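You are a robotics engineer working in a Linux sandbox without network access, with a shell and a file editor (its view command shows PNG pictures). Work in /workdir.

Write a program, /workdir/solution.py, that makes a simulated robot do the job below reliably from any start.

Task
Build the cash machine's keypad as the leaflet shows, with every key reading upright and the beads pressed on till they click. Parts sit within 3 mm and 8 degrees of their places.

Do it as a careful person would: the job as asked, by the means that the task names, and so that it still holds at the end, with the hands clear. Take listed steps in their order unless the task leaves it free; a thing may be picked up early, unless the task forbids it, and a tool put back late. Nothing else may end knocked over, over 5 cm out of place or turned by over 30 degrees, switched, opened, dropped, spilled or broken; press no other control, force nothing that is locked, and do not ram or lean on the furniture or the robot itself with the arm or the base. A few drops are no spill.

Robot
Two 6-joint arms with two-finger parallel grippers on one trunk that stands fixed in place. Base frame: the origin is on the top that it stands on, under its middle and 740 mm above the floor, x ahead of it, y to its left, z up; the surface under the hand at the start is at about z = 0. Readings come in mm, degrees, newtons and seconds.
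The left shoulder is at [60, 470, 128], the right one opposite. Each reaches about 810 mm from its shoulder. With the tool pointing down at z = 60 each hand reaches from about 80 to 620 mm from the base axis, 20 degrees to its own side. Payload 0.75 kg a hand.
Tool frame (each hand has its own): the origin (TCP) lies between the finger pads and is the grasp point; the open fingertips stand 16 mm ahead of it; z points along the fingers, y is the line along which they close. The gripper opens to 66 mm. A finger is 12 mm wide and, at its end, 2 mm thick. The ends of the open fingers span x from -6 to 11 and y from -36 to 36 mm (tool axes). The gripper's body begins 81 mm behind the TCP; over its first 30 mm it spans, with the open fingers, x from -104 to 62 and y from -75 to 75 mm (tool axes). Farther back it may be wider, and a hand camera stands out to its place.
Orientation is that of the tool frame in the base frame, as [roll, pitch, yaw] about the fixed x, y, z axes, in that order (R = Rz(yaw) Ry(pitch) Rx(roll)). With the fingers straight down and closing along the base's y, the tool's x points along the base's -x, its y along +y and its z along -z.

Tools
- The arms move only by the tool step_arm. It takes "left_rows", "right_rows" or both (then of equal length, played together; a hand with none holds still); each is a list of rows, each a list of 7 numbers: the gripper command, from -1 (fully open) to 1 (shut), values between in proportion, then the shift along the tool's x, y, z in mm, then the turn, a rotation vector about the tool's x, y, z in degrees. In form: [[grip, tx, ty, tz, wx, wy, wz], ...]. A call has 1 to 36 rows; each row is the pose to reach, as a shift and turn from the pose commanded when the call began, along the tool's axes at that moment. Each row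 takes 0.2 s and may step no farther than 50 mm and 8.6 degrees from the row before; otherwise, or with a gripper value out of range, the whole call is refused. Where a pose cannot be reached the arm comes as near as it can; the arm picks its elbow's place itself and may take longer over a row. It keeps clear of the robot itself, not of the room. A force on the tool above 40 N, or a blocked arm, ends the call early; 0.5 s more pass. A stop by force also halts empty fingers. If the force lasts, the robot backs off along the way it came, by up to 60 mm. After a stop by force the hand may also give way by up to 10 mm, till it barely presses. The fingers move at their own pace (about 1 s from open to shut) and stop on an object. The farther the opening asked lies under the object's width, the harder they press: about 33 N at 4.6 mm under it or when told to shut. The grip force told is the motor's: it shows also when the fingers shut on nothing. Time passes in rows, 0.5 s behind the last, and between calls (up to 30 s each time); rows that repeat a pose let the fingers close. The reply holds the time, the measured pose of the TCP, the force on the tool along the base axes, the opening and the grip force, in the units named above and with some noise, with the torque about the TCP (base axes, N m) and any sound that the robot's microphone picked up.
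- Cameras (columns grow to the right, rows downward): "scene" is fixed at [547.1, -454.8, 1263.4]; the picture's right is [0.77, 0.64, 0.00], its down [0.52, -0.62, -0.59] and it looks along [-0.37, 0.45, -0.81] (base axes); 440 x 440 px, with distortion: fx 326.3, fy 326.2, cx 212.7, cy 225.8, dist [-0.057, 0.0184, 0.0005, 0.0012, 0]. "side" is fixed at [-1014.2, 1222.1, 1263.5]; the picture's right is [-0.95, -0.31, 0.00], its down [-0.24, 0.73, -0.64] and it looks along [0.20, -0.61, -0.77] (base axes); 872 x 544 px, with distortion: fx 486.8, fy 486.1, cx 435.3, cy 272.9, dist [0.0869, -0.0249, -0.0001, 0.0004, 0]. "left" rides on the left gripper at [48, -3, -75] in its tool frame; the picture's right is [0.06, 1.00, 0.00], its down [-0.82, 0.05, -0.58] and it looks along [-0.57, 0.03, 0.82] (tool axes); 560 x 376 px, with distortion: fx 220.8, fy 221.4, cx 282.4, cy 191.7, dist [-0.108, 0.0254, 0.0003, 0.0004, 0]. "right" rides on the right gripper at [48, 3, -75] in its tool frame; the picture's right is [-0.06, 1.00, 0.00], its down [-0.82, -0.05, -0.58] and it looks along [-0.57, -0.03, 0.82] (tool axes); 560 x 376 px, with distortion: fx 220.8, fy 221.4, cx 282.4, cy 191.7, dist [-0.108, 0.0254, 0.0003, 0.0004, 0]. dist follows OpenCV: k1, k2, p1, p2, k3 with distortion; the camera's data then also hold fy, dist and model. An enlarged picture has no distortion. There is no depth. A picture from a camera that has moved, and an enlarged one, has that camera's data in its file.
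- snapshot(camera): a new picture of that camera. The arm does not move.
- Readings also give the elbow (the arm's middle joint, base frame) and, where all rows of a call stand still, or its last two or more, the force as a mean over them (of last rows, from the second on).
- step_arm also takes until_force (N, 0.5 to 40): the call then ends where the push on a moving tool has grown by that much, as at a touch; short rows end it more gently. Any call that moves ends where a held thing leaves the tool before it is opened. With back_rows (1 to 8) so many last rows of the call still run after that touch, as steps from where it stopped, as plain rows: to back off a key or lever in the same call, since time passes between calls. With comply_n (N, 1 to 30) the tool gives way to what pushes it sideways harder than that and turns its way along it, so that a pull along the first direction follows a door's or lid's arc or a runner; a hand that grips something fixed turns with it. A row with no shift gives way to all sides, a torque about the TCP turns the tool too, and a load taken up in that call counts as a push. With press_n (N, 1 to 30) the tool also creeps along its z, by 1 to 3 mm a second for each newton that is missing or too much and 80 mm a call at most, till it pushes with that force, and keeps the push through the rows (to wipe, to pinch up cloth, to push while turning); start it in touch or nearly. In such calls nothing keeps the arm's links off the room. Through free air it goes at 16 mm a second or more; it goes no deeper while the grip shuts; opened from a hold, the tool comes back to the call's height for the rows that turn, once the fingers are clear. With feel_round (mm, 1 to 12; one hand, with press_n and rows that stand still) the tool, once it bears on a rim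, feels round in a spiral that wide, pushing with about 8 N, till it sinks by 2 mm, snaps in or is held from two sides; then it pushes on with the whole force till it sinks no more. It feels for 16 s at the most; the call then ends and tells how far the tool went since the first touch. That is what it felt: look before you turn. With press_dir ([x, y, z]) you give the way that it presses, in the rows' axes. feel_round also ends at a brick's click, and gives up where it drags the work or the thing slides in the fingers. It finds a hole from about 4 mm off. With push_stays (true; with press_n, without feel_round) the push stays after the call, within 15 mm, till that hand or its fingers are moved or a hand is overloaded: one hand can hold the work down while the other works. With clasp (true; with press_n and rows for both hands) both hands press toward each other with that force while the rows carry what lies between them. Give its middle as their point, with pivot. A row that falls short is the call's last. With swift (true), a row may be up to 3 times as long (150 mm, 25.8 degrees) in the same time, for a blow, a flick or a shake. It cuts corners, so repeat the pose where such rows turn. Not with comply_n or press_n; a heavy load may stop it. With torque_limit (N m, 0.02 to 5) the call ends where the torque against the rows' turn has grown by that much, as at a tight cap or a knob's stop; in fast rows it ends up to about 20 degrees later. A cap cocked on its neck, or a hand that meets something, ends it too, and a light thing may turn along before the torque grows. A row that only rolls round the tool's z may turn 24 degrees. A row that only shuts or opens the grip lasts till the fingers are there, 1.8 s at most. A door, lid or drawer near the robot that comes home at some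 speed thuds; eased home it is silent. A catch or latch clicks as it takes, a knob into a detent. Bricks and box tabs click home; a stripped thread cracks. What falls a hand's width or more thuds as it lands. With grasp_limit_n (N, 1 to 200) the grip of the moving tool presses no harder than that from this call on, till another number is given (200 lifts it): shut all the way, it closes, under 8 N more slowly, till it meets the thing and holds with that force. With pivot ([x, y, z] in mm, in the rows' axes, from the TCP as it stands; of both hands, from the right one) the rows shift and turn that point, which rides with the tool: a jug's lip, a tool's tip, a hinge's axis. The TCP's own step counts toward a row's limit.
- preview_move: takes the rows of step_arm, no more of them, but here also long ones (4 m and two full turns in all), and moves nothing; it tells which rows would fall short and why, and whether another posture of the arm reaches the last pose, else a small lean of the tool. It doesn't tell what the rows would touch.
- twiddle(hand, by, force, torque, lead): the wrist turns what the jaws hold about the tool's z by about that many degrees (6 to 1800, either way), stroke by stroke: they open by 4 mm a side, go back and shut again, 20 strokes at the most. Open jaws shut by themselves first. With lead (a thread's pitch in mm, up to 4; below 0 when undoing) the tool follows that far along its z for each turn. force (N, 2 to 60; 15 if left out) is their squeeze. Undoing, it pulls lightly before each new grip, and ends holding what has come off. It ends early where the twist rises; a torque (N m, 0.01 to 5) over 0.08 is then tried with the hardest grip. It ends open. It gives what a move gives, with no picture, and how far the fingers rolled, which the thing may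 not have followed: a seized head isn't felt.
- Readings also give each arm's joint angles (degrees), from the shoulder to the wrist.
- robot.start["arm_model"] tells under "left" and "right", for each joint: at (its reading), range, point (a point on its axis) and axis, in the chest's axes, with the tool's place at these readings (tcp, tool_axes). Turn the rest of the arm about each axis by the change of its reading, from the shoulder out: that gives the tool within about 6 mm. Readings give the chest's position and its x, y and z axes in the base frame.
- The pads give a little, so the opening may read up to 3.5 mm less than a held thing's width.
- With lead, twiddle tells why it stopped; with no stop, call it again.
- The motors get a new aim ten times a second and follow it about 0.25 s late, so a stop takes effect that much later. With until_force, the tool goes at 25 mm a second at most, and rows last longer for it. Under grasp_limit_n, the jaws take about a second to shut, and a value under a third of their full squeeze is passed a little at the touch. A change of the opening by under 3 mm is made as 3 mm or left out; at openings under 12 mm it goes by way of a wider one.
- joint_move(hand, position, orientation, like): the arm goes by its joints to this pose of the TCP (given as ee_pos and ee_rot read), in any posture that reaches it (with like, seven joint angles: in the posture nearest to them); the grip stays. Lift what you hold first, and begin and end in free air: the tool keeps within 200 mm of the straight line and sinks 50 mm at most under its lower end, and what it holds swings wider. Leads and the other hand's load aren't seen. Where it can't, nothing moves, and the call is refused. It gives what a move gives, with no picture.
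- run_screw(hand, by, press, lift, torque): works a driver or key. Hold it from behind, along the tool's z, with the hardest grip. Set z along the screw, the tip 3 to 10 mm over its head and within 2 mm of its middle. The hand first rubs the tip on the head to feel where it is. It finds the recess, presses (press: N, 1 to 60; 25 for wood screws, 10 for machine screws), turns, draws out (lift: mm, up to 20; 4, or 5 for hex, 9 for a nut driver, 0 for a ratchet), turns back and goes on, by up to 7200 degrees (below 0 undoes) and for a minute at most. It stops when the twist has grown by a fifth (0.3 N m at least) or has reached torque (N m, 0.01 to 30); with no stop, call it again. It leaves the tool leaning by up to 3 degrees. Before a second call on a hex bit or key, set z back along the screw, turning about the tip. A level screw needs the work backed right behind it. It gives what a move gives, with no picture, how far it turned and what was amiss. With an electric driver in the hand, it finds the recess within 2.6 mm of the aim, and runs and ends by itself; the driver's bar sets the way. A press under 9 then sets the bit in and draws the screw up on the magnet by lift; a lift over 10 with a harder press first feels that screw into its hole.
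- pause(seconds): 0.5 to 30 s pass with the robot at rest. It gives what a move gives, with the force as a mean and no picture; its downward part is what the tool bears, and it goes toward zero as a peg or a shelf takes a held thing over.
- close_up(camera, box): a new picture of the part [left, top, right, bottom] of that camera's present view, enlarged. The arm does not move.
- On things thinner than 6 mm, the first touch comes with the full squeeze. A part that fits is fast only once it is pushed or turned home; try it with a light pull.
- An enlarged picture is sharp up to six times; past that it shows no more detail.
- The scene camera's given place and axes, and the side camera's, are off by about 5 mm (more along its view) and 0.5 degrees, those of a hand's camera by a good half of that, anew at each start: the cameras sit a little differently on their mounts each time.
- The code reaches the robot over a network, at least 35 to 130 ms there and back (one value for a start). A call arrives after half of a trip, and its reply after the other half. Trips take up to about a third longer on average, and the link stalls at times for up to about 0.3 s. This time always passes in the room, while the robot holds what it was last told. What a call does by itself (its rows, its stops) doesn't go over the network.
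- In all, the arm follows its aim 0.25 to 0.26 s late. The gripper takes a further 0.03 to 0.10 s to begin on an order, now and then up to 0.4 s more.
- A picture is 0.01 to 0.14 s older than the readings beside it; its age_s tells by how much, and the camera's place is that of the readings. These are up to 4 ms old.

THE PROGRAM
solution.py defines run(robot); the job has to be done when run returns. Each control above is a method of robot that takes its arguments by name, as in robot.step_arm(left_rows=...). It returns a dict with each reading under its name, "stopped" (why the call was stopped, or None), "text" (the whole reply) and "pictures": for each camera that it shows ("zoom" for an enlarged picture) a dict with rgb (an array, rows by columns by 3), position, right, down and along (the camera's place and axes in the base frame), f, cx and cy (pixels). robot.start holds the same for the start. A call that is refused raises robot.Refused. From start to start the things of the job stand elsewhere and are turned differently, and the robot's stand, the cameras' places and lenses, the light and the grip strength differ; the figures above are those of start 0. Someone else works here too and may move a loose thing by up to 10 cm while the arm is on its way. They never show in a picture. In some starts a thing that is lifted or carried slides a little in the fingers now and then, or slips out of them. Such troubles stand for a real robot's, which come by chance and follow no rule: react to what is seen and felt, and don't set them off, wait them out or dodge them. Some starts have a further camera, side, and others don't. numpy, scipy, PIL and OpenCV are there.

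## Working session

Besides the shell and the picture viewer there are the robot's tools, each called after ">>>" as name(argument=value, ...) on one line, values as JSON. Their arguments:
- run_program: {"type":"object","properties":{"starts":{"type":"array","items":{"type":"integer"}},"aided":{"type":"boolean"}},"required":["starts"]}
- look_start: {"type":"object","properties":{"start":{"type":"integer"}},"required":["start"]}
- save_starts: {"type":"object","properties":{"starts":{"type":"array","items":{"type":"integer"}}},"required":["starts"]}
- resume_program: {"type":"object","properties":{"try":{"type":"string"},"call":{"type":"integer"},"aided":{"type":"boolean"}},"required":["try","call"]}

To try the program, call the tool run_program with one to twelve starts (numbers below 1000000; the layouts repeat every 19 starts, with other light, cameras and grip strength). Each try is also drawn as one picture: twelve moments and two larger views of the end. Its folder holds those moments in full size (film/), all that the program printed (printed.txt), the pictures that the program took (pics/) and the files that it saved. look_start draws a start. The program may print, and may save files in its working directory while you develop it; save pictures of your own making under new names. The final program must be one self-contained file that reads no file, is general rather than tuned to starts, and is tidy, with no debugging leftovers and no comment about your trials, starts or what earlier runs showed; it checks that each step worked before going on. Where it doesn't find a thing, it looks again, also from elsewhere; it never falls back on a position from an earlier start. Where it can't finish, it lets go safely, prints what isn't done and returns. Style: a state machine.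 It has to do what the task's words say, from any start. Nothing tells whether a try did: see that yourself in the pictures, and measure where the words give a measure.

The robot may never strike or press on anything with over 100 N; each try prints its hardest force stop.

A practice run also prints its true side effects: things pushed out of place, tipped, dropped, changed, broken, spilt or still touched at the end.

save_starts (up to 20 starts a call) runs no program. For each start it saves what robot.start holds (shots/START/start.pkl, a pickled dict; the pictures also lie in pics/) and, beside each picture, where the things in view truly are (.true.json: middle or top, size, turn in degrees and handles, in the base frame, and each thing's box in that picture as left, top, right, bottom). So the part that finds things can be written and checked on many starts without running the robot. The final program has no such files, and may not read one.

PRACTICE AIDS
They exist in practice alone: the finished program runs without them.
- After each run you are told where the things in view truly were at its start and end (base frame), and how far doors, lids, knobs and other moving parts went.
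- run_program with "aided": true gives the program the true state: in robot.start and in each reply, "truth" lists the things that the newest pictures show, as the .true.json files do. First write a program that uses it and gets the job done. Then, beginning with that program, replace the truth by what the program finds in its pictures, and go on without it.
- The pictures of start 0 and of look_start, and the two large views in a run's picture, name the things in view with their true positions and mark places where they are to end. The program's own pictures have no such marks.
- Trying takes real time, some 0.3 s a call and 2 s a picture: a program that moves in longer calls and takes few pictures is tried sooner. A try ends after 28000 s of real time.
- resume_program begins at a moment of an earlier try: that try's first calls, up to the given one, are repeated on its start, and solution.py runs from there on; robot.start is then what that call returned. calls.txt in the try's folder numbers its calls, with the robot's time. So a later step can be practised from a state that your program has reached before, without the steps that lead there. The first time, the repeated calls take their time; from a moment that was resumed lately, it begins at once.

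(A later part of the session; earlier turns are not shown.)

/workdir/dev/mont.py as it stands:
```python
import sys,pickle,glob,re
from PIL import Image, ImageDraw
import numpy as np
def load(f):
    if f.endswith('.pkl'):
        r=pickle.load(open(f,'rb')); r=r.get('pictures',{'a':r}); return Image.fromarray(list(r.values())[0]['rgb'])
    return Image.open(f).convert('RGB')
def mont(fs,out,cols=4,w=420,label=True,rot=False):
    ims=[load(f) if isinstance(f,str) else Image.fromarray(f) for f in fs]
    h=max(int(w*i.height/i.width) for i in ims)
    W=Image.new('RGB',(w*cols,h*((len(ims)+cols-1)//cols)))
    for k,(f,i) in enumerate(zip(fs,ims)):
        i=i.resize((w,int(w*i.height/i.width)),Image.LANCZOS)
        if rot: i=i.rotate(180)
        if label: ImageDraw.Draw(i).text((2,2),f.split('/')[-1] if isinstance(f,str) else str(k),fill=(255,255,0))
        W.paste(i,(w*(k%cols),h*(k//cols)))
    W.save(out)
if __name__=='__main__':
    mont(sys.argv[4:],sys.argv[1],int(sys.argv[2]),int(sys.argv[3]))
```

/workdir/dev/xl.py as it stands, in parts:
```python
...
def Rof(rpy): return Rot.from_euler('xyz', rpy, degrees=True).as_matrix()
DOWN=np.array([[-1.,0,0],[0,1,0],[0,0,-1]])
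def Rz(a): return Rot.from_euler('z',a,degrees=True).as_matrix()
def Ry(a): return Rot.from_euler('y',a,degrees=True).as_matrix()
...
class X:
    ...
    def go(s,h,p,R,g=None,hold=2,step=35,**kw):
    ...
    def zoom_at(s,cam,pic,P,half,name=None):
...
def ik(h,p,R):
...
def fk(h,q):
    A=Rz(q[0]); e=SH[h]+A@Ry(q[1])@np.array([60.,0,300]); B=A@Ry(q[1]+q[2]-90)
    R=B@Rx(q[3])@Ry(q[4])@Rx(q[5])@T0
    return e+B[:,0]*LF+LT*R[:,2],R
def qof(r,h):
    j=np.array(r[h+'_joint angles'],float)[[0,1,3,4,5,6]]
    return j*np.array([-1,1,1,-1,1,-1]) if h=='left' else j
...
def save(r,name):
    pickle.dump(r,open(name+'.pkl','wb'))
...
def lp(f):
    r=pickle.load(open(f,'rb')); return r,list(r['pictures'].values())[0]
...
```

View /workdir/v/a.png

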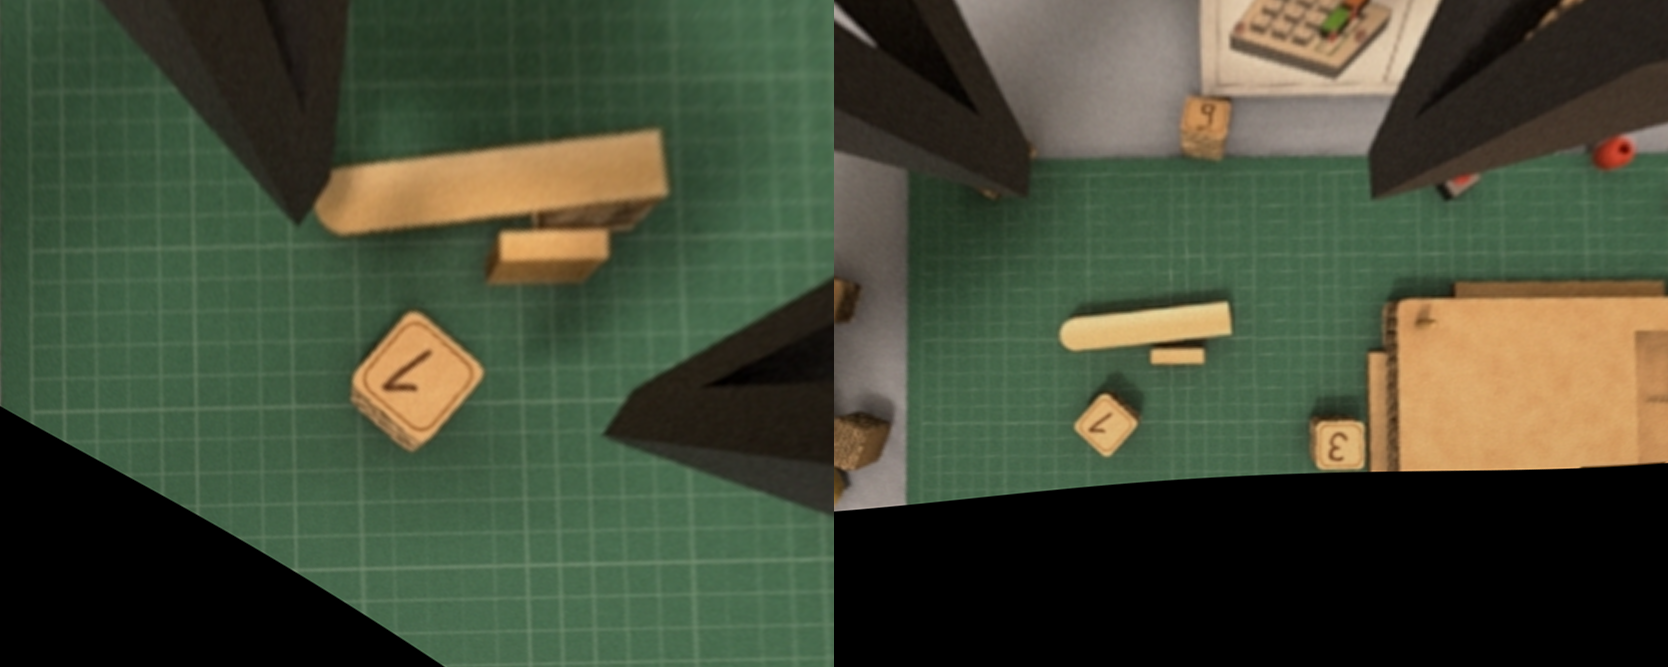

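```bash
cd /workdir; cat > dev/vis.py <<'EOF'
import numpy as np, cv2
from scipy.spatial.transform import Rotation as Rot
MAT_Z=8.0
def rotv(w): return cv2.Rodrigues(np.asarray(w,float).reshape(3,1))[0]
def vrot(R): return Rot.from_matrix(R).as_rotvec()
class View:
    _rays={}
    def __init__(s,pic):
        s.rgb=pic['rgb']; s.h,s.w=s.rgb.shape[:2]
        s.K=np.array([[pic['f'],0,pic['cx']],[0,pic.get('fy',pic['f']),pic['cy']],[0,0,1.]])
        s.dist=np.array(pic.get('dist',np.zeros(5)),float)
        u,_,vt=np.linalg.svd(np.stack([pic['right'],pic['down'],pic['along']],1))
        s.R0=u@vt; s.p0=np.array(pic['position'],float)
        s.R,s.p=s.R0.copy(),s.p0.copy()
    def project(s,P):
        c=(np.asarray(P,float)-s.p)@s.R
        z=np.maximum(c[...,2],1e-3); x=c[...,0]/z; y=c[...,1]/z
        k1,k2,p1,p2,_=s.dist; r2=x*x+y*y; k=1+k1*r2+k2*r2*r2
        x,y=x*k+2*p1*x*y+p2*(r2+2*x*x), y*k+p1*(r2+2*y*y)+2*p2*x*y
        return np.stack([s.K[0,0]*x+s.K[0,2],s.K[1,1]*y+s.K[1,2]],-1)
    def cam_rays(s,uv):
        uv=np.asarray(uv,float); 
        n=cv2.undistortPointsIter(uv.reshape(-1,1,2),s.K,s.dist,None,None,(3,20,1e-6)).reshape(uv.shape)
        return np.concatenate([n,np.ones(uv.shape[:-1]+(1,))],-1)
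    def all_rays(s):
        key=(s.K.tobytes(),s.dist.tobytes(),s.h,s.w)
        if key not in View._rays:
            if len(View._rays)>3: View._rays.clear()
            View._rays[key]=s.cam_rays(np.stack(np.meshgrid(np.arange(s.w),np.arange(s.h)),-1)).astype(np.float32)
        return View._rays[key]
    def on_plane(s,uv,z):
        d=s.cam_rays(uv)@s.R.T
        return s.p+d*((z-s.p[2])/np.minimum(d[...,2],-1e-3))[...,None]
    def sample(s,P,img=None):
        uv=s.project(P).astype(np.float32)
        c=(np.asarray(P,float)-s.p)@s.R
        uv[c[...,2]<0.45*np.linalg.norm(c,axis=-1)]=-9
        return cv2.remap(s.rgb if img is None else img,uv[...,0],uv[...,1],cv2.INTER_LINEAR)
    def ortho(s,x0,x1,y0,y1,z,res):
        X,Y=np.meshgrid(np.arange(x1,x0,-res),np.arange(y1,y0,-res),indexing='ij')
        return s.sample(np.stack([X,Y,np.full(X.shape,float(z))],-1))
def mat_mask(rgb):
    f=cv2.GaussianBlur(rgb.astype(np.float32),(0,0),1.0)+2
    r,g,b=f[...,0],f[...,1],f[...,2]
    return (g>1.12*r)&(g>1.1*b)&(b>0.42*g)&(g>18)
def grid_fit(v,verbose=False):
    m=cv2.erode(mat_mask(v.rgb).astype(np.uint8),np.ones((5,5),np.uint8))
    if m.sum()<1500: return None
    L=np.log(v.rgb.astype(np.float32).sum(2)+10); mf=m.astype(np.float32)
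    sg=float(np.clip(v.K[0,0]*2.0/max(v.p[2],60),1.5,6))
    hp=np.clip(L-cv2.GaussianBlur(L*mf,(0,0),sg)/(cv2.GaussianBlur(mf,(0,0),sg)+1e-4),-0.12,0.3)
    ii=np.nonzero(m); rays=v.all_rays()[ii]; val=hp[ii]
    if len(val)>50000:
        k=np.random.default_rng(0).choice(len(val),50000,replace=False); rays,val=rays[k],val[k]
    R,p=v.R.copy(),v.p.copy(); cell=5.0; w0=2*np.pi/10
    for it in range(8):
        d=rays@R.T.astype(np.float32)
        t=(MAT_Z-p[2])/np.minimum(d[:,2],-1e-3); G=d[:,:2]*t[:,None]+p[:2].astype(np.float32)
        foot=t/v.K[0,0]*np.linalg.norm(d,axis=1)/np.abs(np.minimum(d[:,2],-1e-3))
        ok=foot<2.6
        if ok.sum()<1000: return None
        G=G[ok]; a=val[ok]; lo=G.min(0); ij=((G-lo)/cell).astype(int); sh=ij.max(0)+1; flat=ij[:,0]*sh[1]+ij[:,1]
        acc=lambda w: cv2.GaussianBlur(np.bincount(flat,w,sh[0]*sh[1]).reshape(sh),(0,0),1.5,borderType=cv2.BORDER_CONSTANT)
        N=acc(None).__add__(1e-6) if False else acc(np.ones(len(a)))+1e-6
        C=np.stack([acc(G[:,0])/N,acc(G[:,1])/N],-1); noise=np.sqrt(acc(a*a)/28+1e-9)
        q=np.concatenate([C-p[:2],np.full((*sh,1),MAT_Z-p[2])],-1); h=p[2]-MAT_Z
        A=[];b=[];W=[];Zs=[]
        for ax in range(2):
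            Z=acc(a*np.cos(w0*G[:,ax]))+1j*acc(a*np.sin(w0*G[:,ax]))
            snr=np.minimum(np.abs(Z)/noise,8)*(N>8); Zs.append((Z,snr))
            dq=np.stack([np.cross(e,q) for e in np.eye(3)]+[np.broadcast_to(e,q.shape) for e in np.eye(3)],-1)
            J=dq[...,ax,:]+dq[...,2,:]*(q[...,ax]/h)[...,None]
            if it<4:
                for sl0,sl1 in (((slice(2,None),slice(None)),(slice(None,-2),slice(None))),((slice(None),slice(2,None)),(slice(None),slice(None,-2)))):
                    w=np.minimum(snr[sl0],snr[sl1]); k=w>2.5
                    A.append((J[sl0]-J[sl1])[k]); b.append(-np.angle(Z[sl0]*np.conj(Z[sl1]))[k]/w0); W.append(w[k])
            else:
                k=snr>2.5; ph=np.angle((Z/np.abs(Z+1e-12)*snr**2)[k].sum())
                A.append(J[k]); b.append(-(np.angle(Z*np.exp(-1j*ph))[k]+ph)/w0); W.append(snr[k])
        A=np.concatenate(A);b=np.concatenate(b);W=np.concatenate(W)
        if len(b)<60: return None
        x=np.zeros(6); w=W**2
        for sc in (2.0,1.0,0.5,0.3,0.3):
            H=A.T@(A*w[:,None])+np.diag([1e3]*3+[1e-3,1e-3,1e-2])
            x=np.linalg.solve(H,A.T@(w*b)); res=b-A@x; w=W**2/(1+(res/sc)**2)**2
        R=rotv(x[:3])@R; p=p+x[3:]
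        if verbose: print(it,len(b),np.round(np.degrees(x[:3]),2),np.round(x[3:],2),np.round(np.median(np.abs(res)),3))
    good=np.mean(np.abs(res)<0.5)
    cov=np.linalg.inv(H)*28*2.5
    # heavy lines
    G=G+0
    marks=[]
    for ax in range(2):
        k=np.round(G[:,ax]/10); near=np.abs(G[:,ax]-10*k)<1.0; idx=(k[near].astype(int))%5
        s=np.bincount(idx,a[near],5)/(np.bincount(idx,None,5)+20); o=np.argsort(-s)
        marks.append((int(o[0]),float((s[o[0]]-s[o[1]])/(s[o[0]]+1e-6))))
    return dict(R=R,p=p,good=good,n=len(b),sd=np.sqrt(np.diag(cov)),cov=cov,marks=marks,res=np.median(np.abs(res)))
EOF
cat > dev/t1.py <<'EOF'
import sys; sys.path.insert(0,'dev')
from xl import *; from vis import *
import glob
np.set_printoptions(suppress=True,linewidth=200,precision=2)
d=sys.argv[1]
for f in sorted(glob.glob(d+'/ov*.pkl')+glob.glob(d+'/n*.pkl'),key=os.path.getmtime):
    r,p=lp(f); h=list(r['pictures'])[0]; v=View(p); t=time.time(); g=grid_fit(v)
    if g is None: print(f,'none'); continue
    Rt=Rof(r[h+'_ee_rot']); E=g['R']@v.R0.T
    dp=g['p']-v.p0; 
    for ax in range(2): dp[ax]=(dp[ax]-10*g['marks'][ax][0]+25)%50-25
    tcp=dp+(E-np.eye(3))@(np.array(r[h+'_ee_pos'])-v.p0)
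    print(f.split('/')[-1][:4],h[0],np.round(qof(r,h)).astype(int),'rot',np.degrees(vrot(E)),'tool',np.degrees(Rt.T@vrot(E)),'tcp',tcp.round(1),'good %.2f n %d'%(g['good'],g['n']),'sd %.2f %.2f'%(np.degrees(g['sd'][:3].max()),g['sd'][3:].max()),np.round([m[1] for m in g['marks']],2),'%.2fs'%(time.time()-t))
EOF
python3 dev/t1.py runs/005_start2; python3 dev/t1.py runs/005_start10
```

```text
Traceback (most recent call last):
  File "/workdir/dev/t1.py", line 9, in <module>
    Rt=Rof(r[h+'_ee_rot']); E=g['R']@v.R0.T
           ~^^^^^^^^^^^^^
KeyError: 'left_ee_rot'
Traceback (most recent call last):
  File "/workdir/dev/t1.py", line 9, in <module>
    Rt=Rof(r[h+'_ee_rot']); E=g['R']@v.R0.T
           ~^^^^^^^^^^^^^
KeyError: 'left_ee_rot'
```

```bash
cd /workdir; python3 -c "
import pickle
for f in ('n3','z3'):
  r=pickle.load(open(f'runs/005_start2/{f}.pkl','rb')); print(list(r)); print(r['text'])
"; cat >> dev/xl.py <<'EOF'
CAMT={'left':(np.array([48.,-3,-75]),np.array([[0.06,1,0],[-0.82,0.05,-0.58],[-0.57,0.03,0.82]]).T),'right':(np.array([48.,3,-75]),np.array([[-0.06,1,0],[-0.82,-0.05,-0.58],[-0.57,-0.03,0.82]]).T)}
def mount(st,h):
    p=st['pictures'][h]; Rt=Rof(st[h+'_ee_rot'])
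    u,_,vt=np.linalg.svd(np.stack([p['right'],p['down'],p['along']],1))
    return Rt.T@(p['position']-st[h+'_ee_pos']),Rt.T@u@vt
EOF
python3 -c "
import sys; sys.path.insert(0,'dev')
from xl import *
np.set_printoptions(suppress=True,precision=3)
for s in (0,1,2,5,10):
  st=pickle.load(open(f'shots/{s}/start.pkl','rb'))
  for h in ('left','right'): m=mount(st,h); print(s,h,m[0],Rot.from_matrix(m[1]).as_euler('xyz',degrees=True),st['pictures'][h]['dist'],st['pictures'][h]['cx'])
"
```

```text
['stopped', 'text', 'taken', 'truth', 'pictures']
taken
['stopped', 'text', '3.82 times; it has an f, cx and cy of its own', 'truth', 'pictures']
3.82 times; it has an f, cx and cy of its own
0 left [ 48.007  -1.494 -74.228] [-35.187  -0.012  86.572] [-0.108  0.025  0.     0.     0.   ] 282.4
0 right [ 47.851   3.113 -75.334] [-35.181   0.011  93.497] [-0.108  0.025  0.     0.     0.   ] 282.4
1 left [ 46.432  -4.153 -74.254] [-35.117   0.015  86.384] [-0.108  0.025  0.     0.     0.   ] 282.4
1 right [ 47.041   2.69  -75.437] [-35.11    0.077  93.336] [-0.108  0.025  0.     0.     0.   ] 282.4
2 left [ 48.863  -2.246 -74.125] [-35.085  -0.031  86.517] [-0.108  0.025  0.     0.     0.   ] 282.4
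2 right [ 48.045   2.914 -75.332] [-35.085   0.009  93.399] [-0.108  0.025  0.     0.     0.   ] 282.4
5 left [ 46.767  -1.933 -74.344] [-35.162  -0.024  86.614] [-0.108  0.025  0.     0.     0.   ] 282.4
5 right [ 47.538   3.125 -75.332] [-35.141  -0.021  93.484] [-0.108  0.025  0.     0.     0.   ] 282.4
10 left [ 48.248  -1.763 -74.496] [-35.018   0.061  86.512] [-0.108  0.025  0.     0.     0.   ] 282.4
10 right [ 47.851   3.05  -75.345] [-35.051   0.028  93.428] [-0.108  0.025  0.     0.     0.   ] 282.4
```

```bash
cd /workdir; cat > dev/t1.py <<'EOF'
import sys; sys.path.insert(0,'dev')
from xl import *; from vis import *
import glob
np.set_printoptions(suppress=True,linewidth=200,precision=1)
d=sys.argv[1]
M={'left':(np.array([48,-3,-75.]),Rof([-35.1,0,86.55])),'right':(np.array([48,3,-75.]),Rof([-35.1,0,93.45]))}
for f in sorted(glob.glob(d+'/ov*.pkl')+glob.glob(d+'/n*.pkl'),key=os.path.getmtime):
    r,p=lp(f); h=list(r['pictures'])[0]; v=View(p); t=time.time(); g=grid_fit(v)
    if g is None: print(f,'none'); continue
    Rt=v.R0@M[h][1].T; pt=v.p0-Rt@M[h][0]; E=g['R']@v.R0.T
    dp=g['p']-v.p0; 
    for ax in range(2): dp[ax]=(dp[ax]-10*g['marks'][ax][0]+25)%50-25
    tcp=dp+(E-np.eye(3))@(pt-v.p0)
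    q=ik(h,pt,Rt)[0]; A=Rz(q[0])
    print(f.split('/')[-1][:4],h[0],np.round(q).astype(int),'arm',np.degrees(A.T@vrot(E)),'tcp',tcp.round(1),(A.T@tcp).round(1),'g%.2f n%d'%(g['good'],g['n']),'sd %.2f %.2f'%(np.degrees(g['sd'][:3].max()),g['sd'][3:].max()),np.round([m[1] for m in g['marks']],2),'%.1fs'%(time.time()-t))
EOF
python3 dev/t1.py runs/005_start2; python3 dev/t1.py runs/005_start10
```

```text
ov0. l [-13   8  82  -4 105 -13] arm [ 1.4 -0.8 -0.7] tcp [ 17.7 -18.7   2.2] [ 21.3 -14.4   2.2] g0.91 n3477 sd 0.10 0.58 [0.4 0.4] 0.1s
ov1. l [-42  25  55  -7 107 -44] arm [ 1.3 -0.9 -0.4] tcp [ 16.7 -20.2   2.2] [25.9 -3.8  2.2] g0.92 n4563 sd 0.14 0.76 [0.5 0.5] 0.1s
ov2. l [-30 -15 107  -8 101 -31] arm [ 1.3 -0.6 -0.7] tcp [ 19.1 -18.9   2.4] [26.  -6.7  2.4] g0.94 n3432 sd 0.13 0.76 [0.4 0.4] 0.1s
ov3. l [-61  14  72 -13 101 -63] arm [ 1.1 -0.8 -0.6] tcp [ 17.9 -20.3   2.4] [26.4  5.9  2.4] g0.94 n3749 sd 0.09 0.52 [0.5 0.4] 0.1s
n1.p l [-45  13 101   0  65 -14] arm [ 1.1 -0.9 -1.2] tcp [ 18.3 -22.5   3. ] [28.8 -2.8  3. ] g0.91 n2981 sd 0.07 0.22 [0.5 0.4] 0.1s
n3.p l [-49   4 113   0  62 -15] arm [ 1.1 -0.8 -1.2] tcp [ 18.3 -22.6   3.4] [29.  -0.9  3.4] g0.91 n3436 sd 0.05 0.19 [0.4 0.4] 0.1s
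n5.p l [-62  21  87   0  71 -19] arm [ 1.1 -0.9 -1.1] tcp [ 17.5 -23.6   4. ] [29.   4.2  4. ] g0.88 n2820 sd 0.06 0.18 [0.4 0.5] 0.1s
n6.p l [-28 -14 135   0  59  -8] arm [ 1.2 -0.8 -1.2] tcp [ 19.  -20.4   3. ] [26.3 -9.1  3. ] g0.96 n2645 sd 0.04 0.21 [0.4 0.4] 0.1s
n8.p l [-72 -13 134   0  58 -22] arm [ 1.  -0.9 -1.2] tcp [ 17.8 -24.8   3.9] [29.1  9.1  3.9] g0.96 n2433 sd 0.06 0.25 [0.5 0.3] 0.1s
n10. l [-17  -1 121  -1  59  -5] arm [ 1.5 -0.8 -1.2] tcp [ 18.4 -19.9   3.6] [ 23.5 -13.6   3.6] g0.83 n1237 sd 0.23 0.87 [0.3 0.3] 0.1s
n11. l [-42  16 102  10  38 -21] arm [ 1.2 -0.8 -1.2] tcp [ 16.7 -23.4   4.3] [28.1 -6.3  4.3] g0.92 n1748 sd 0.14 0.41 [0.5 0.5] 0.1s
n12. l [-30   2 120   7  32 -16] arm [ 1.3 -0.9 -1.2] tcp [ 17.  -22.5   4.3] [ 25.9 -11.1   4.3] g0.94 n1779 sd 0.13 0.36 [0.5 0.4] 0.1s
ov4. r [ 12   8  82   4 105  13] arm [-2.8  1.3  1.1] tcp [ 16.4 -18.4   0.2] [ 12.1 -21.5   0.2] g0.82 n1522 sd 0.27 1.60 [0.4 0.5] 0.0s
ov5. r [ 42  25  55   7 107  44] arm [-2.8  1.1  0.6] tcp [ 16.8 -18.7  -0.9] [ -0.  -25.1  -0.9] g0.90 n3158 sd 0.12 0.66 [0.5 0.5] 0.1s
ov6. r [ 30 -15 107   8 101  30] arm [-3.   1.   1.3] tcp [ 17.5 -21.5   0.2] [  4.5 -27.3   0.2] g0.88 n2004 sd 0.80 4.34 [0.5 0.3] 0.1s
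ov7. r [ 61  14  72  13 101  62] arm [-2.8  1.1  1.1] tcp [ 18.7 -19.4  -2. ] [ -7.8 -25.8  -2. ] g0.89 n3672 sd 0.14 0.77 [0.5 0.5] 0.1s
n0.p r [ 55  32  76 -10  49  24] arm [-2.7  1.2  1.7] tcp [ 13.8 -17.1  -1.7] [ -6.2 -21.1  -1.7] g0.91 n1702 sd 0.11 0.36 [0.5 0.4] 0.1s
n2.p r [ 28   0 117   1  62   8] arm [-2.5  1.2  2.4] tcp [ 15.7 -20.1  -0.3] [  4.4 -25.1  -0.3] g0.67 n970 sd 0.19 0.74 [0.4 0.2] 0.1s
n4.p r [ 77   8 108   0  63  23] arm [-2.3  1.3  2.3] tcp [ 18.  -20.9   0. ] [-16.2 -22.3   0. ] g0.82 n1680 sd 0.09 0.47 [0.5 0.4] 0.1s
n7.p r [ 46 -32 148   0  63  10] arm [-2.4  1.2  2.3] tcp [ 18.5 -23.1   0.1] [ -3.5 -29.4   0.1] g0.89 n1611 sd 0.25 0.64 [0.4 0.4] 0.1s
n9.p r [ 61 -12 131   0  59  17] arm [-2.2  1.2  2.5] tcp [ 18.1 -21.7   0.3] [-10.1 -26.4   0.3] g0.85 n2097 sd 0.09 0.36 [0.4 0.4] 0.1s
n13. r [  4 -26 143   1  63  -1] arm [-2.5  1.3  2.4] tcp [ 15.5 -21.5   0.3] [ 14.  -22.5   0.3] g0.84 n1706 sd 0.16 0.56 [0.4 0.4] 0.1s
n14. r [ 29  13 107  -7  35  16] arm [-3.3 -1.3 -0.5] tcp [  7.8 -17.1  -2.4] [ -1.6 -18.8  -2.4] g0.53 n397 sd 1.54 4.19 [0.2 0.3] 0.0s
n15. r [34 29 74  1 76 10] arm [-2.9  0.9  1.6] tcp [ 14.3 -18.9  -0.8] [  1.3 -23.7  -0.8] g0.76 n1282 sd 0.39 1.15 [0.4 0.5] 0.1s
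ov0. l [-13   8  81  -3 106 -14] arm [ 0.6 -0.3 -0.9] tcp [ 15.  -17.8   4.2] [ 18.6 -13.9   4.2] g0.92 n4204 sd 0.12 0.71 [0.5 0.4] 0.1s
ov1. l [-42  25  56  -7 107 -43] arm [ 0.6 -0.3 -0.8] tcp [ 15.3 -18.1   4.2] [23.5 -3.1  4.2] g0.91 n4504 sd 0.08 0.47 [0.5 0.5] 0.1s
ov2. l [-30 -15 107  -8 101 -30] arm [ 0.5 -0.3 -1. ] tcp [ 15.6 -17.    3.5] [22.  -7.   3.5] g0.89 n2558 sd 0.16 0.87 [0.5 0.4] 0.1s
ov3. l [-61  14  72 -13 101 -62] arm [ 0.5 -0.2 -0.9] tcp [ 16.1 -17.4   3.7] [23.1  5.6  3.7] g0.90 n1915 sd 0.22 1.20 [0.4 0.4] 0.1s
n0.p l [-42  29  81   9  45 -19] arm [ 1.1 -0.2 -0.9] tcp [ 13.6 -17.9   3.7] [22.1 -4.3  3.7] g0.87 n1391 sd 0.18 0.48 [0.5 0.4] 0.1s
n1.p l [-39  10 111  10  35 -20] arm [ 1.  -0.3 -1. ] tcp [ 13.6 -17.8   2.8] [21.7 -5.3  2.8] g0.92 n1977 sd 0.12 0.25 [0.4 0.5] 0.1s
n3.p l [ -8  -3 121   0  61  -2] arm [ 0.7 -0.2 -1.2] tcp [ 13.9 -18.1   4.2] [ 16.3 -16.    4.2] g0.91 n2462 sd 0.09 0.30 [0.4 0.3] 0.1s
n5.p l [-53   5 111   0  63 -16] arm [ 0.7 -0.3 -1.2] tcp [ 16.4 -17.4   3.8] [23.7  2.7  3.8] g0.92 n3016 sd 0.06 0.22 [0.4 0.4] 0.1s
n6.p l [-36  -3 123   0  60 -10] arm [ 0.7 -0.2 -1.2] tcp [ 15.3 -17.1   3.8] [22.4 -5.1  3.8] g0.90 n3564 sd 0.05 0.19 [0.5 0.4] 0.1s
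n8.p l [-20 -10 130   0  60  -6] arm [ 0.6 -0.3 -1.2] tcp [ 14.6 -17.3   3.5] [ 19.6 -11.3   3.5] g0.92 n3400 sd 0.05 0.19 [0.4 0.4] 0.1s
n10. l [-43 -19 138   0  61 -13] arm [ 0.8 -0.2 -1.1] tcp [ 15.9 -17.3   3.5] [23.4 -1.7  3.5] g0.91 n2461 sd 0.07 0.28 [0.4 0.5] 0.1s
n12. l [-18 -23 141   0  61  -5] arm [ 0.6 -0.3 -1.2] tcp [ 14.6 -17.3   3.3] [ 19.3 -11.9   3.3] g0.90 n2642 sd 0.06 0.25 [0.4 0.4] 0.1s
ov4. r [ 13   8  81   3 105  14] arm [2.5 0.7 0.5] tcp [ 16.4 -14.3  -2.7] [ 12.7 -17.6  -2.7] g0.83 n1827 sd 0.15 0.98 [0.5 0.5] 0.0s
ov5. r [ 43  26  54   6 108  44] arm [2.1 0.7 0.9] tcp [ 16.5 -16.5  -3.1] [  1.  -23.3  -3.1] g0.91 n2498 sd 0.11 0.62 [0.4 0.3] 0.1s
ov6. r [ 30 -15 107   7 101  31] arm [2.4 0.5 0.4] tcp [ 14.4 -13.5  -2.8] [  5.6 -18.9  -2.8] g0.93 n1299 sd 0.77 4.12 [0.4 0.5] 0.0s
ov7. r [ 61  15  72  12 101  63] arm [1.8 0.5 0.7] tcp [ 15.  -16.5  -3.1] [ -7.1 -21.1  -3.1] g0.94 n1782 sd 0.27 1.45 [0.5 0.4] 0.1s
n2.p r [37 17 93  0 69 11] arm [ 3.3 -1.1 -0.8] tcp [13.7 20.1  1.1] [23.   8.   1.1] g0.53 n950 sd 0.26 0.77 [0.4 0.4] 0.0s
n4.p r [57 14 99 -1 67 17] arm [ 1.7  0.9 -0.4] tcp [ 13.  -17.8  -4.5] [ -7.9 -20.6  -4.5] g0.82 n1960 sd 0.14 0.46 [0.4 0.5] 0.1s
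n7.p r [ 60  -6 126  -1  59  19] arm [ 1.6  0.7 -0.7] tcp [ 11.9 -18.1  -4.5] [ -9.9 -19.3  -4.5] g0.91 n1787 sd 0.16 0.44 [0.4 0.4] 0.1s
n9.p r [77 22 87 -1 71 23] arm [3.2 0.6 0.1] tcp [11.4  9.7  1.5] [12.1 -8.9  1.5] g0.68 n1102 sd 0.38 1.72 [0.4 0.1] 0.1s
n11. r [46 47 48 -8 61 17] arm [ 1.2  0.8 -0. ] tcp [ 17.2 -19.5  -4.1] [ -2.1 -25.9  -4.1] g0.88 n926 sd 0.26 1.04 [0.4 0.5] 0.1s
n13. r [ 32 -18 135  -1  62   7] arm [ 1.7  0.9 -0.8] tcp [ 12.7 -14.3  -3.5] [  3.2 -18.9  -3.5] g0.82 n1064 sd 0.21 0.78 [0.5 0.5] 0.0s
n14. r [ 46  18  98 -10  41  22] arm [ 1.4  1.3 -0.6] tcp [ 18.2 -19.   -4.8] [ -0.8 -26.3  -4.8] g0.65 n984 sd 0.32 0.96 [0.5 0.2] 0.0s
n15. r [35 21 93 -8 41 16] arm [ 1.2  1.1 -0.3] tcp [ 19.4 -20.1  -3.2] [  4.2 -27.6  -3.2] g0.72 n904 sd 0.25 0.88 [0.5 0.1] 0.0s
```

```bash
cd /workdir; cat > solution.py <<'EOF'
import sys; sys.path.insert(0,'/workdir/dev')
from xl import *
def run(robot):
    sys.stdout=open('log.txt','w')
    x=X(robot)
    home={'left':([250,400,220],DOWN),'right':([250,-400,220],DOWN)}
    for h in home: x.gj(h,*home[h])
    x.gj('right',[300,-100,130],DOWN)
    x.gj('left',[300,130,130],Rz(-90)@Ry(-45)@DOWN)
    for k,(yaw,g) in enumerate([(0,-1),(90,0.2),(90,1),(90,-1)]):
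        x.g['right']=g
        x.gj('right',[300,-100,130],Rz(yaw)@DOWN,hold=6)
        r=robot.snapshot(camera='left'); save(r,f'g{k}')
        save(x.last,f'r{k}')
        x.zoom_at('left',r['pictures']['left'],[300,-100,170],110,f'gz{k}')
    x.gj('left',*home['left'])
    rng=np.random.default_rng(1); data=[]
    for h,c in (('left',[330,230,90]),('right',[260,-230,110]),('right',[330,-100,110])):
        x.gj(h,np.array(c)+[0,0,60],DOWN)
        x.gj(h,c,DOWN)
        q0=ik(h,*x.cmd[h])[0]; q=q0.copy()
        for k in range(45):
            amp=np.array([1.2,1.5,1.5,2,2,2])*(1 if k%3==0 else 0.3)
            q=q0+0.7*(q-q0)+rng.uniform(-1,1,6)*amp*1.5
            r=x.gj(h,*fk(h,q),hold=int(k%2)*2)
            pic=robot.snapshot(camera=h)['pictures'][h] if k<20 else None
            data.append((h,q.copy(),r,pic))
        x.gj(h,np.array(c)+[0,0,60],DOWN)
        x.gj(h,*home[h])
    save(data,'data')
    x.gj('right',[330,-100,140],DOWN)
    for k,g in enumerate([-1,-0.5,0,0.3,0.6,0.7,1]):
        x.g['right']=g; r=x.go('right',[330,-100,140],DOWN,hold=5); print(g,r['right_gripper_width'],r['right_grasp_force'])
        p=robot.close_up(camera='right',box=[180,100,390,240]); p['w']=r['right_gripper_width']; p['r']=r; save(p,f'f{k}')
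    print(robot.preview_move(right_rows=[[0,240,0,0,0,0,0],[0,240,0,60,0,0,-50],[0,-300,0,60,0,0,-50]]))
    sys.stdout.flush()
EOF
```

```text
(no output)
```

>>> run_program(starts=[2,15])

```text
start 2: the program ran to its end; ended at 208 s after 240 calls; force stops 0; side effects: none; picture: runs/006_start2/film.png
truly, at the start (base frame, mm): push switch middle [429.0, 1.0, 16.0], turned 124.0 degrees; spring stick middle [342.0, 183.0, 16.0], turned -174.0 degrees; key frame middle [350.0, -315.0, 23.0], turned -90.0 degrees; number one key middle [287.0, 205.0, 19.0], turned 48.0 degrees; number two key middle [88.0, -91.0, 11.0], turned 79.0 degrees; number three key middle [275.0, 74.0, 19.0], turned 90.0 degrees; number four key middle [276.0, 356.0, 13.0], turned 159.0 degrees; number five key middle [144.0, -329.0, 13.0], turned -104.0 degrees; number six key middle [138.0, 233.0, 13.0], turned -87.0 degrees; number seven key middle [142.0, -220.0, 13.0], turned -106.0 degrees; number eight key middle [360.0, 377.0, 11.0], turned -18.0 degrees; number nine key middle [459.0, 148.0, 14.0], turned -98.0 degrees; cancel key middle [443.0, 273.0, 19.0], turned 52.0 degrees; confirm key middle [229.0, -424.0, 19.0], turned 71.0 degrees; red bead middle [454.0, -189.0, 8.0], turned -128.0 degrees; red bead middle [415.0, -141.0, 16.0], turned -44.0 degrees
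truly, at the end (base frame, mm): push switch middle [429.0, 1.0, 16.0], turned 124.0 degrees; spring stick middle [342.0, 183.0, 16.0], turned -174.0 degrees; key frame middle [350.0, -315.0, 23.0], turned -90.0 degrees; number one key middle [287.0, 205.0, 19.0], turned 48.0 degrees; number two key middle [88.0, -91.0, 11.0], turned 79.0 degrees; number three key middle [275.0, 74.0, 19.0], turned 90.0 degrees; number four key middle [276.0, 356.0, 13.0], turned 159.0 degrees; number five key middle [144.0, -329.0, 13.0], turned -104.0 degrees; number six key middle [138.0, 233.0, 13.0], turned -87.0 degrees; number seven key middle [142.0, -220.0, 13.0], turned -106.0 degrees; number eight key middle [360.0, 377.0, 11.0], turned -18.0 degrees; number nine key middle [459.0, 148.0, 14.0], turned -98.0 degrees; cancel key middle [443.0, 273.0, 19.0], turned 52.0 degrees; confirm key middle [229.0, -424.0, 19.0], turned 71.0 degrees; red bead middle [454.0, -189.0, 8.0], turned -128.0 degrees; red bead middle [415.0, -141.0, 16.0], turned -44.0 degrees

start 15: the program ran to its end; ended at 208 s after 240 calls; force stops 0; side effects: none; picture: runs/006_start15/film.png
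truly, at the start (base frame, mm): push switch middle [508.0, 143.0, 11.0], turned -72.0 degrees; spring stick middle [406.0, 165.0, 16.0], turned -90.0 degrees; key frame middle [400.0, -315.0, 23.0], turned -90.0 degrees; number one key middle [441.0, 303.0, 19.0], turned -90.0 degrees; number two key middle [149.0, -125.0, 11.0], turned -19.0 degrees; number three key middle [228.0, 251.0, 19.0], turned 129.0 degrees; number four key middle [389.0, 298.0, 19.0], turned 102.0 degrees; number five key middle [327.0, -445.0, 19.0], turned 167.0 degrees; number six key middle [297.0, 323.0, 19.0], turned -146.0 degrees; number seven key middle [201.0, -155.0, 11.0], turned 90.0 degrees; number eight key middle [219.0, 79.0, 19.0], turned 60.0 degrees; number nine key middle [451.0, 117.0, 19.0], turned 109.0 degrees; cancel key middle [298.0, 231.0, 19.0], turned 130.0 degrees; confirm key middle [199.0, -373.0, 16.0], turned -72.0 degrees; red bead middle [430.0, 51.0, 16.0], turned 122.0 degrees; red bead middle [446.0, -88.0, 16.0], turned -149.0 degrees
truly, at the end (base frame, mm): push switch middle [508.0, 143.0, 11.0], turned -72.0 degrees; spring stick middle [406.0, 165.0, 16.0], turned -90.0 degrees; key frame middle [400.0, -315.0, 23.0], turned -90.0 degrees; number one key middle [441.0, 303.0, 19.0], turned -90.0 degrees; number two key middle [149.0, -125.0, 11.0], turned -19.0 degrees; number three key middle [228.0, 251.0, 19.0], turned 129.0 degrees; number four key middle [389.0, 298.0, 19.0], turned 102.0 degrees; number five key middle [327.0, -445.0, 19.0], turned 167.0 degrees; number six key middle [297.0, 323.0, 19.0], turned -146.0 degrees; number seven key middle [201.0, -155.0, 11.0], turned 90.0 degrees; number eight key middle [219.0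, 79.0, 19.0], turned 60.0 degrees; number nine key middle [451.0, 117.0, 19.0], turned 109.0 degrees; cancel key middle [298.0, 231.0, 19.0], turned 130.0 degrees; confirm key middle [199.0, -373.0, 16.0], turned -72.0 degrees; red bead middle [430.0, 51.0, 16.0], turned 122.0 degrees; red bead middle [446.0, -88.0, 16.0], turned -149.0 degrees
```

```bash
cd /workdir; python3 dev/mont.py v/a.png 4 420 runs/006_start2/g{0,1,2,3}.pkl runs/006_start2/gz{0,1,2,3}.pkl runs/006_start2/f{0,2,4,6}.pkl; tail -16 runs/006_start2/log.txt | cut -c1-700; cat > dev/t2.py <<'EOF'
import sys; sys.path.insert(0,'dev')
from xl import *; from vis import *
import matplotlib
EOF
python3 dev/t2.py
```

```text
right cmd [ 330 -100  140] got [327.7, -101.9, 140.3] [179.7, -0.2, -179.8] F [-6.1, -9.2, -1.3] None []
right cmd [ 330. -100.  140.] got [327.9, -101.6, 140.4] [179.7, -0.2, -179.8] F [-6.3, -9.2, -0.4] w 65.5 None []
-1 65.5 0.0
right cmd [ 330. -100.  140.] got [328.5, -100.7, 141.0] [179.6, -0.1, -179.8] F [-6.5, -8.4, -2.0] w 49.5 None []
-0.5 49.5 0.1
right cmd [ 330. -100.  140.] got [328.5, -100.5, 140.9] [179.5, -0.1, -179.9] F [-2.0, -3.0, 1.2] w 32.8 None []
0 32.8 0.1
right cmd [ 330. -100.  140.] got [328.6, -100.6, 140.3] [179.7, -0.2, -179.9] F [-6.4, -9.1, -2.9] w 22.6 None []
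0.3 22.6 0.0
right cmd [ 330. -100.  140.] got [329.7, -100.6, 140.1] [179.7, 0.0, -179.9] F [0.6, 1.5, 2.5] w 13.7 None []
0.6 13.7 0.1
right cmd [ 330. -100.  140.] got [329.7, -100.5, 140.0] [179.6, 0.0, -179.9] F [-0.7, -1.0, 0.8] w 9.4 None []
0.7 9.4 0.1
right cmd [ 330. -100.  140.] got [329.6, -100.4, 139.9] [179.6, 0.0, -179.9] F [-0.2, -1.3, 0.9] w 0.0 None []
1 0.0 24.3
{'stopped': None, 'text': "right hand would fall short: row 1, 2, 3 (row 1: the arm would meet the robot's body; short by 58.0 mm and 0.0 degrees; no clear posture reaches the last pose from here)", 'right hand would fall short': "row 1, 2, 3 (row 1: the arm would meet the robot's body; short by 58.0 mm and 0.0 degrees; no clear posture reaches the last pose from here)", 'pictures': {}}Traceback (most recent call last):
  File "/workdir/dev/t2.py", line 3, in <module>
    import matplotlib
ModuleNotFoundError: No module named 'matplotlib'
```

View /workdir/v/a.png

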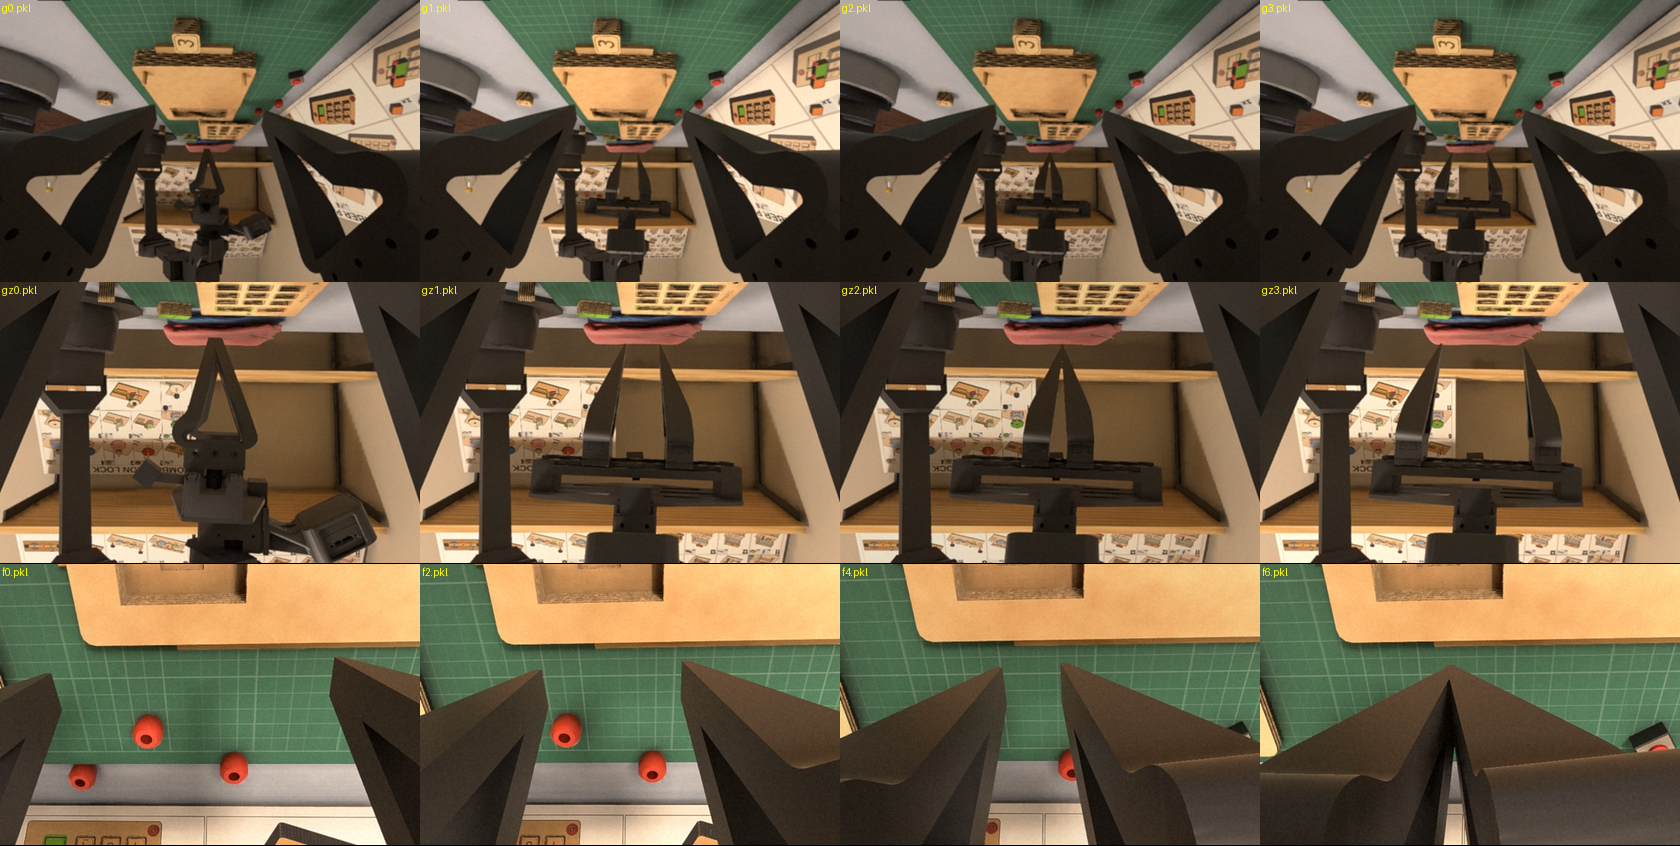

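```bash
cd /workdir; cat > dev/t2.py <<'EOF'
import sys; sys.path.insert(0,'dev')
from xl import *; from vis import *
np.set_printoptions(suppress=True,linewidth=200,precision=2)
from PIL import ImageDraw
W=Image.new('RGB',(1680,840),'white'); D=ImageDraw.Draw(W)
for si,s in enumerate((2,15)):
  data=pickle.load(open(f'runs/006_start{s}/data.pkl','rb'))
  for b in range(3):
    dd=data[45*b:45*b+45]; h=dd[0][0]
    qc=np.array([d[1] for d in dd]); qm=np.array([ik(h,d[2][h+'_ee_pos'],Rof(d[2][h+'_ee_rot']))[0] for d in dd])
    for j in range(6):
        x0=140+280*j; y0=70+140*(3*si+b)
        D.line([x0-130,y0,x0+130,y0],fill='gray'); D.line([x0,y0-65,x0,y0+65],fill='gray'); D.text((x0-130,y0-65),f'{s} {h} j{j}',fill='black')
        for k in range(1,45):
            u=qc[k,j]-qm[k-1,j]; e=qc[k,j]-qm[k,j]
            D.ellipse([x0+u*40-2,y0-e*80-2,x0+u*40+2,y0-e*80+2],fill='red' if k%2 else 'blue')
    if si==0 or b==2:
      out=[]
      for k in range(20):
        v=View(dd[k][3]); g=grid_fit(v)
        E=g['R']@v.R0.T; pt=np.array(dd[k][2][h+'_ee_pos']); dp=(g['p']-v.p0)
        t=dp+(E-np.eye(3))@(pt-v.p0); t[:2]=(t[:2]-(out[0][3:5] if out else 0)+5)%10-5+(out[0][3:5] if out else 0)
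        out.append(np.r_[np.degrees(vrot(E)),t,g['good'],np.degrees(g['sd'][:3].max())])
      out=np.array(out); ok=out[:,6]>0.8; print(s,h,ok.sum(),out[ok].mean(0),out[ok].std(0))
W.save('v/a.png')
r=pickle.load(open('runs/006_start2/r0.pkl','rb'))
ims=[]
for k,yy in ((0,-67),(3,-100),(2,-100)):
    _,p=lp(f'runs/006_start2/gz{k}.pkl'); v=View(p); g=grid_fit(View(lp(f'runs/006_start2/g{k}.pkl')[1])); v.R=g['R']; v.p=g['p']
    X_,Z=np.meshgrid(np.arange(220,420,0.35),np.arange(280,100,-0.35))
    im=v.sample(np.stack([X_,np.full(X_.shape,yy),Z],-1)); im=(255*(im/255.)**0.6).astype(np.uint8)
    for t in range(0,200,10): im[int(t/0.35)%im.shape[0],::3]=(0,255,255); im[::3,int(t/0.35)]=(0,255,255)
    ims.append(im)
Image.fromarray(np.hstack(ims)).save('v/b.png')
EOF
python3 dev/t2.py
```

```text
2 left 20 [ 0.41 -1.41 -1.17 -2.22 -1.35  2.94  0.91  0.08] [0.06 0.06 0.03 0.22 0.25 0.18 0.01 0.01]
2 right 20 [-2.44 -1.21  2.21 -0.99 -0.1  -0.22  0.88  0.13] [0.05 0.08 0.05 0.26 0.29 0.24 0.02 0.02]
2 right 19 [-2.47 -1.6   1.76 -2.33  1.1  -0.53  0.86  0.1 ] [0.04 0.08 0.08 0.25 0.18 0.16 0.02 0.01]
15 right 20 [-2.13 -2.21  1.26 -3.71  0.58  0.54  0.94  0.04] [0.07 0.06 0.11 0.37 0.22 0.33 0.01 0.  ]
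```

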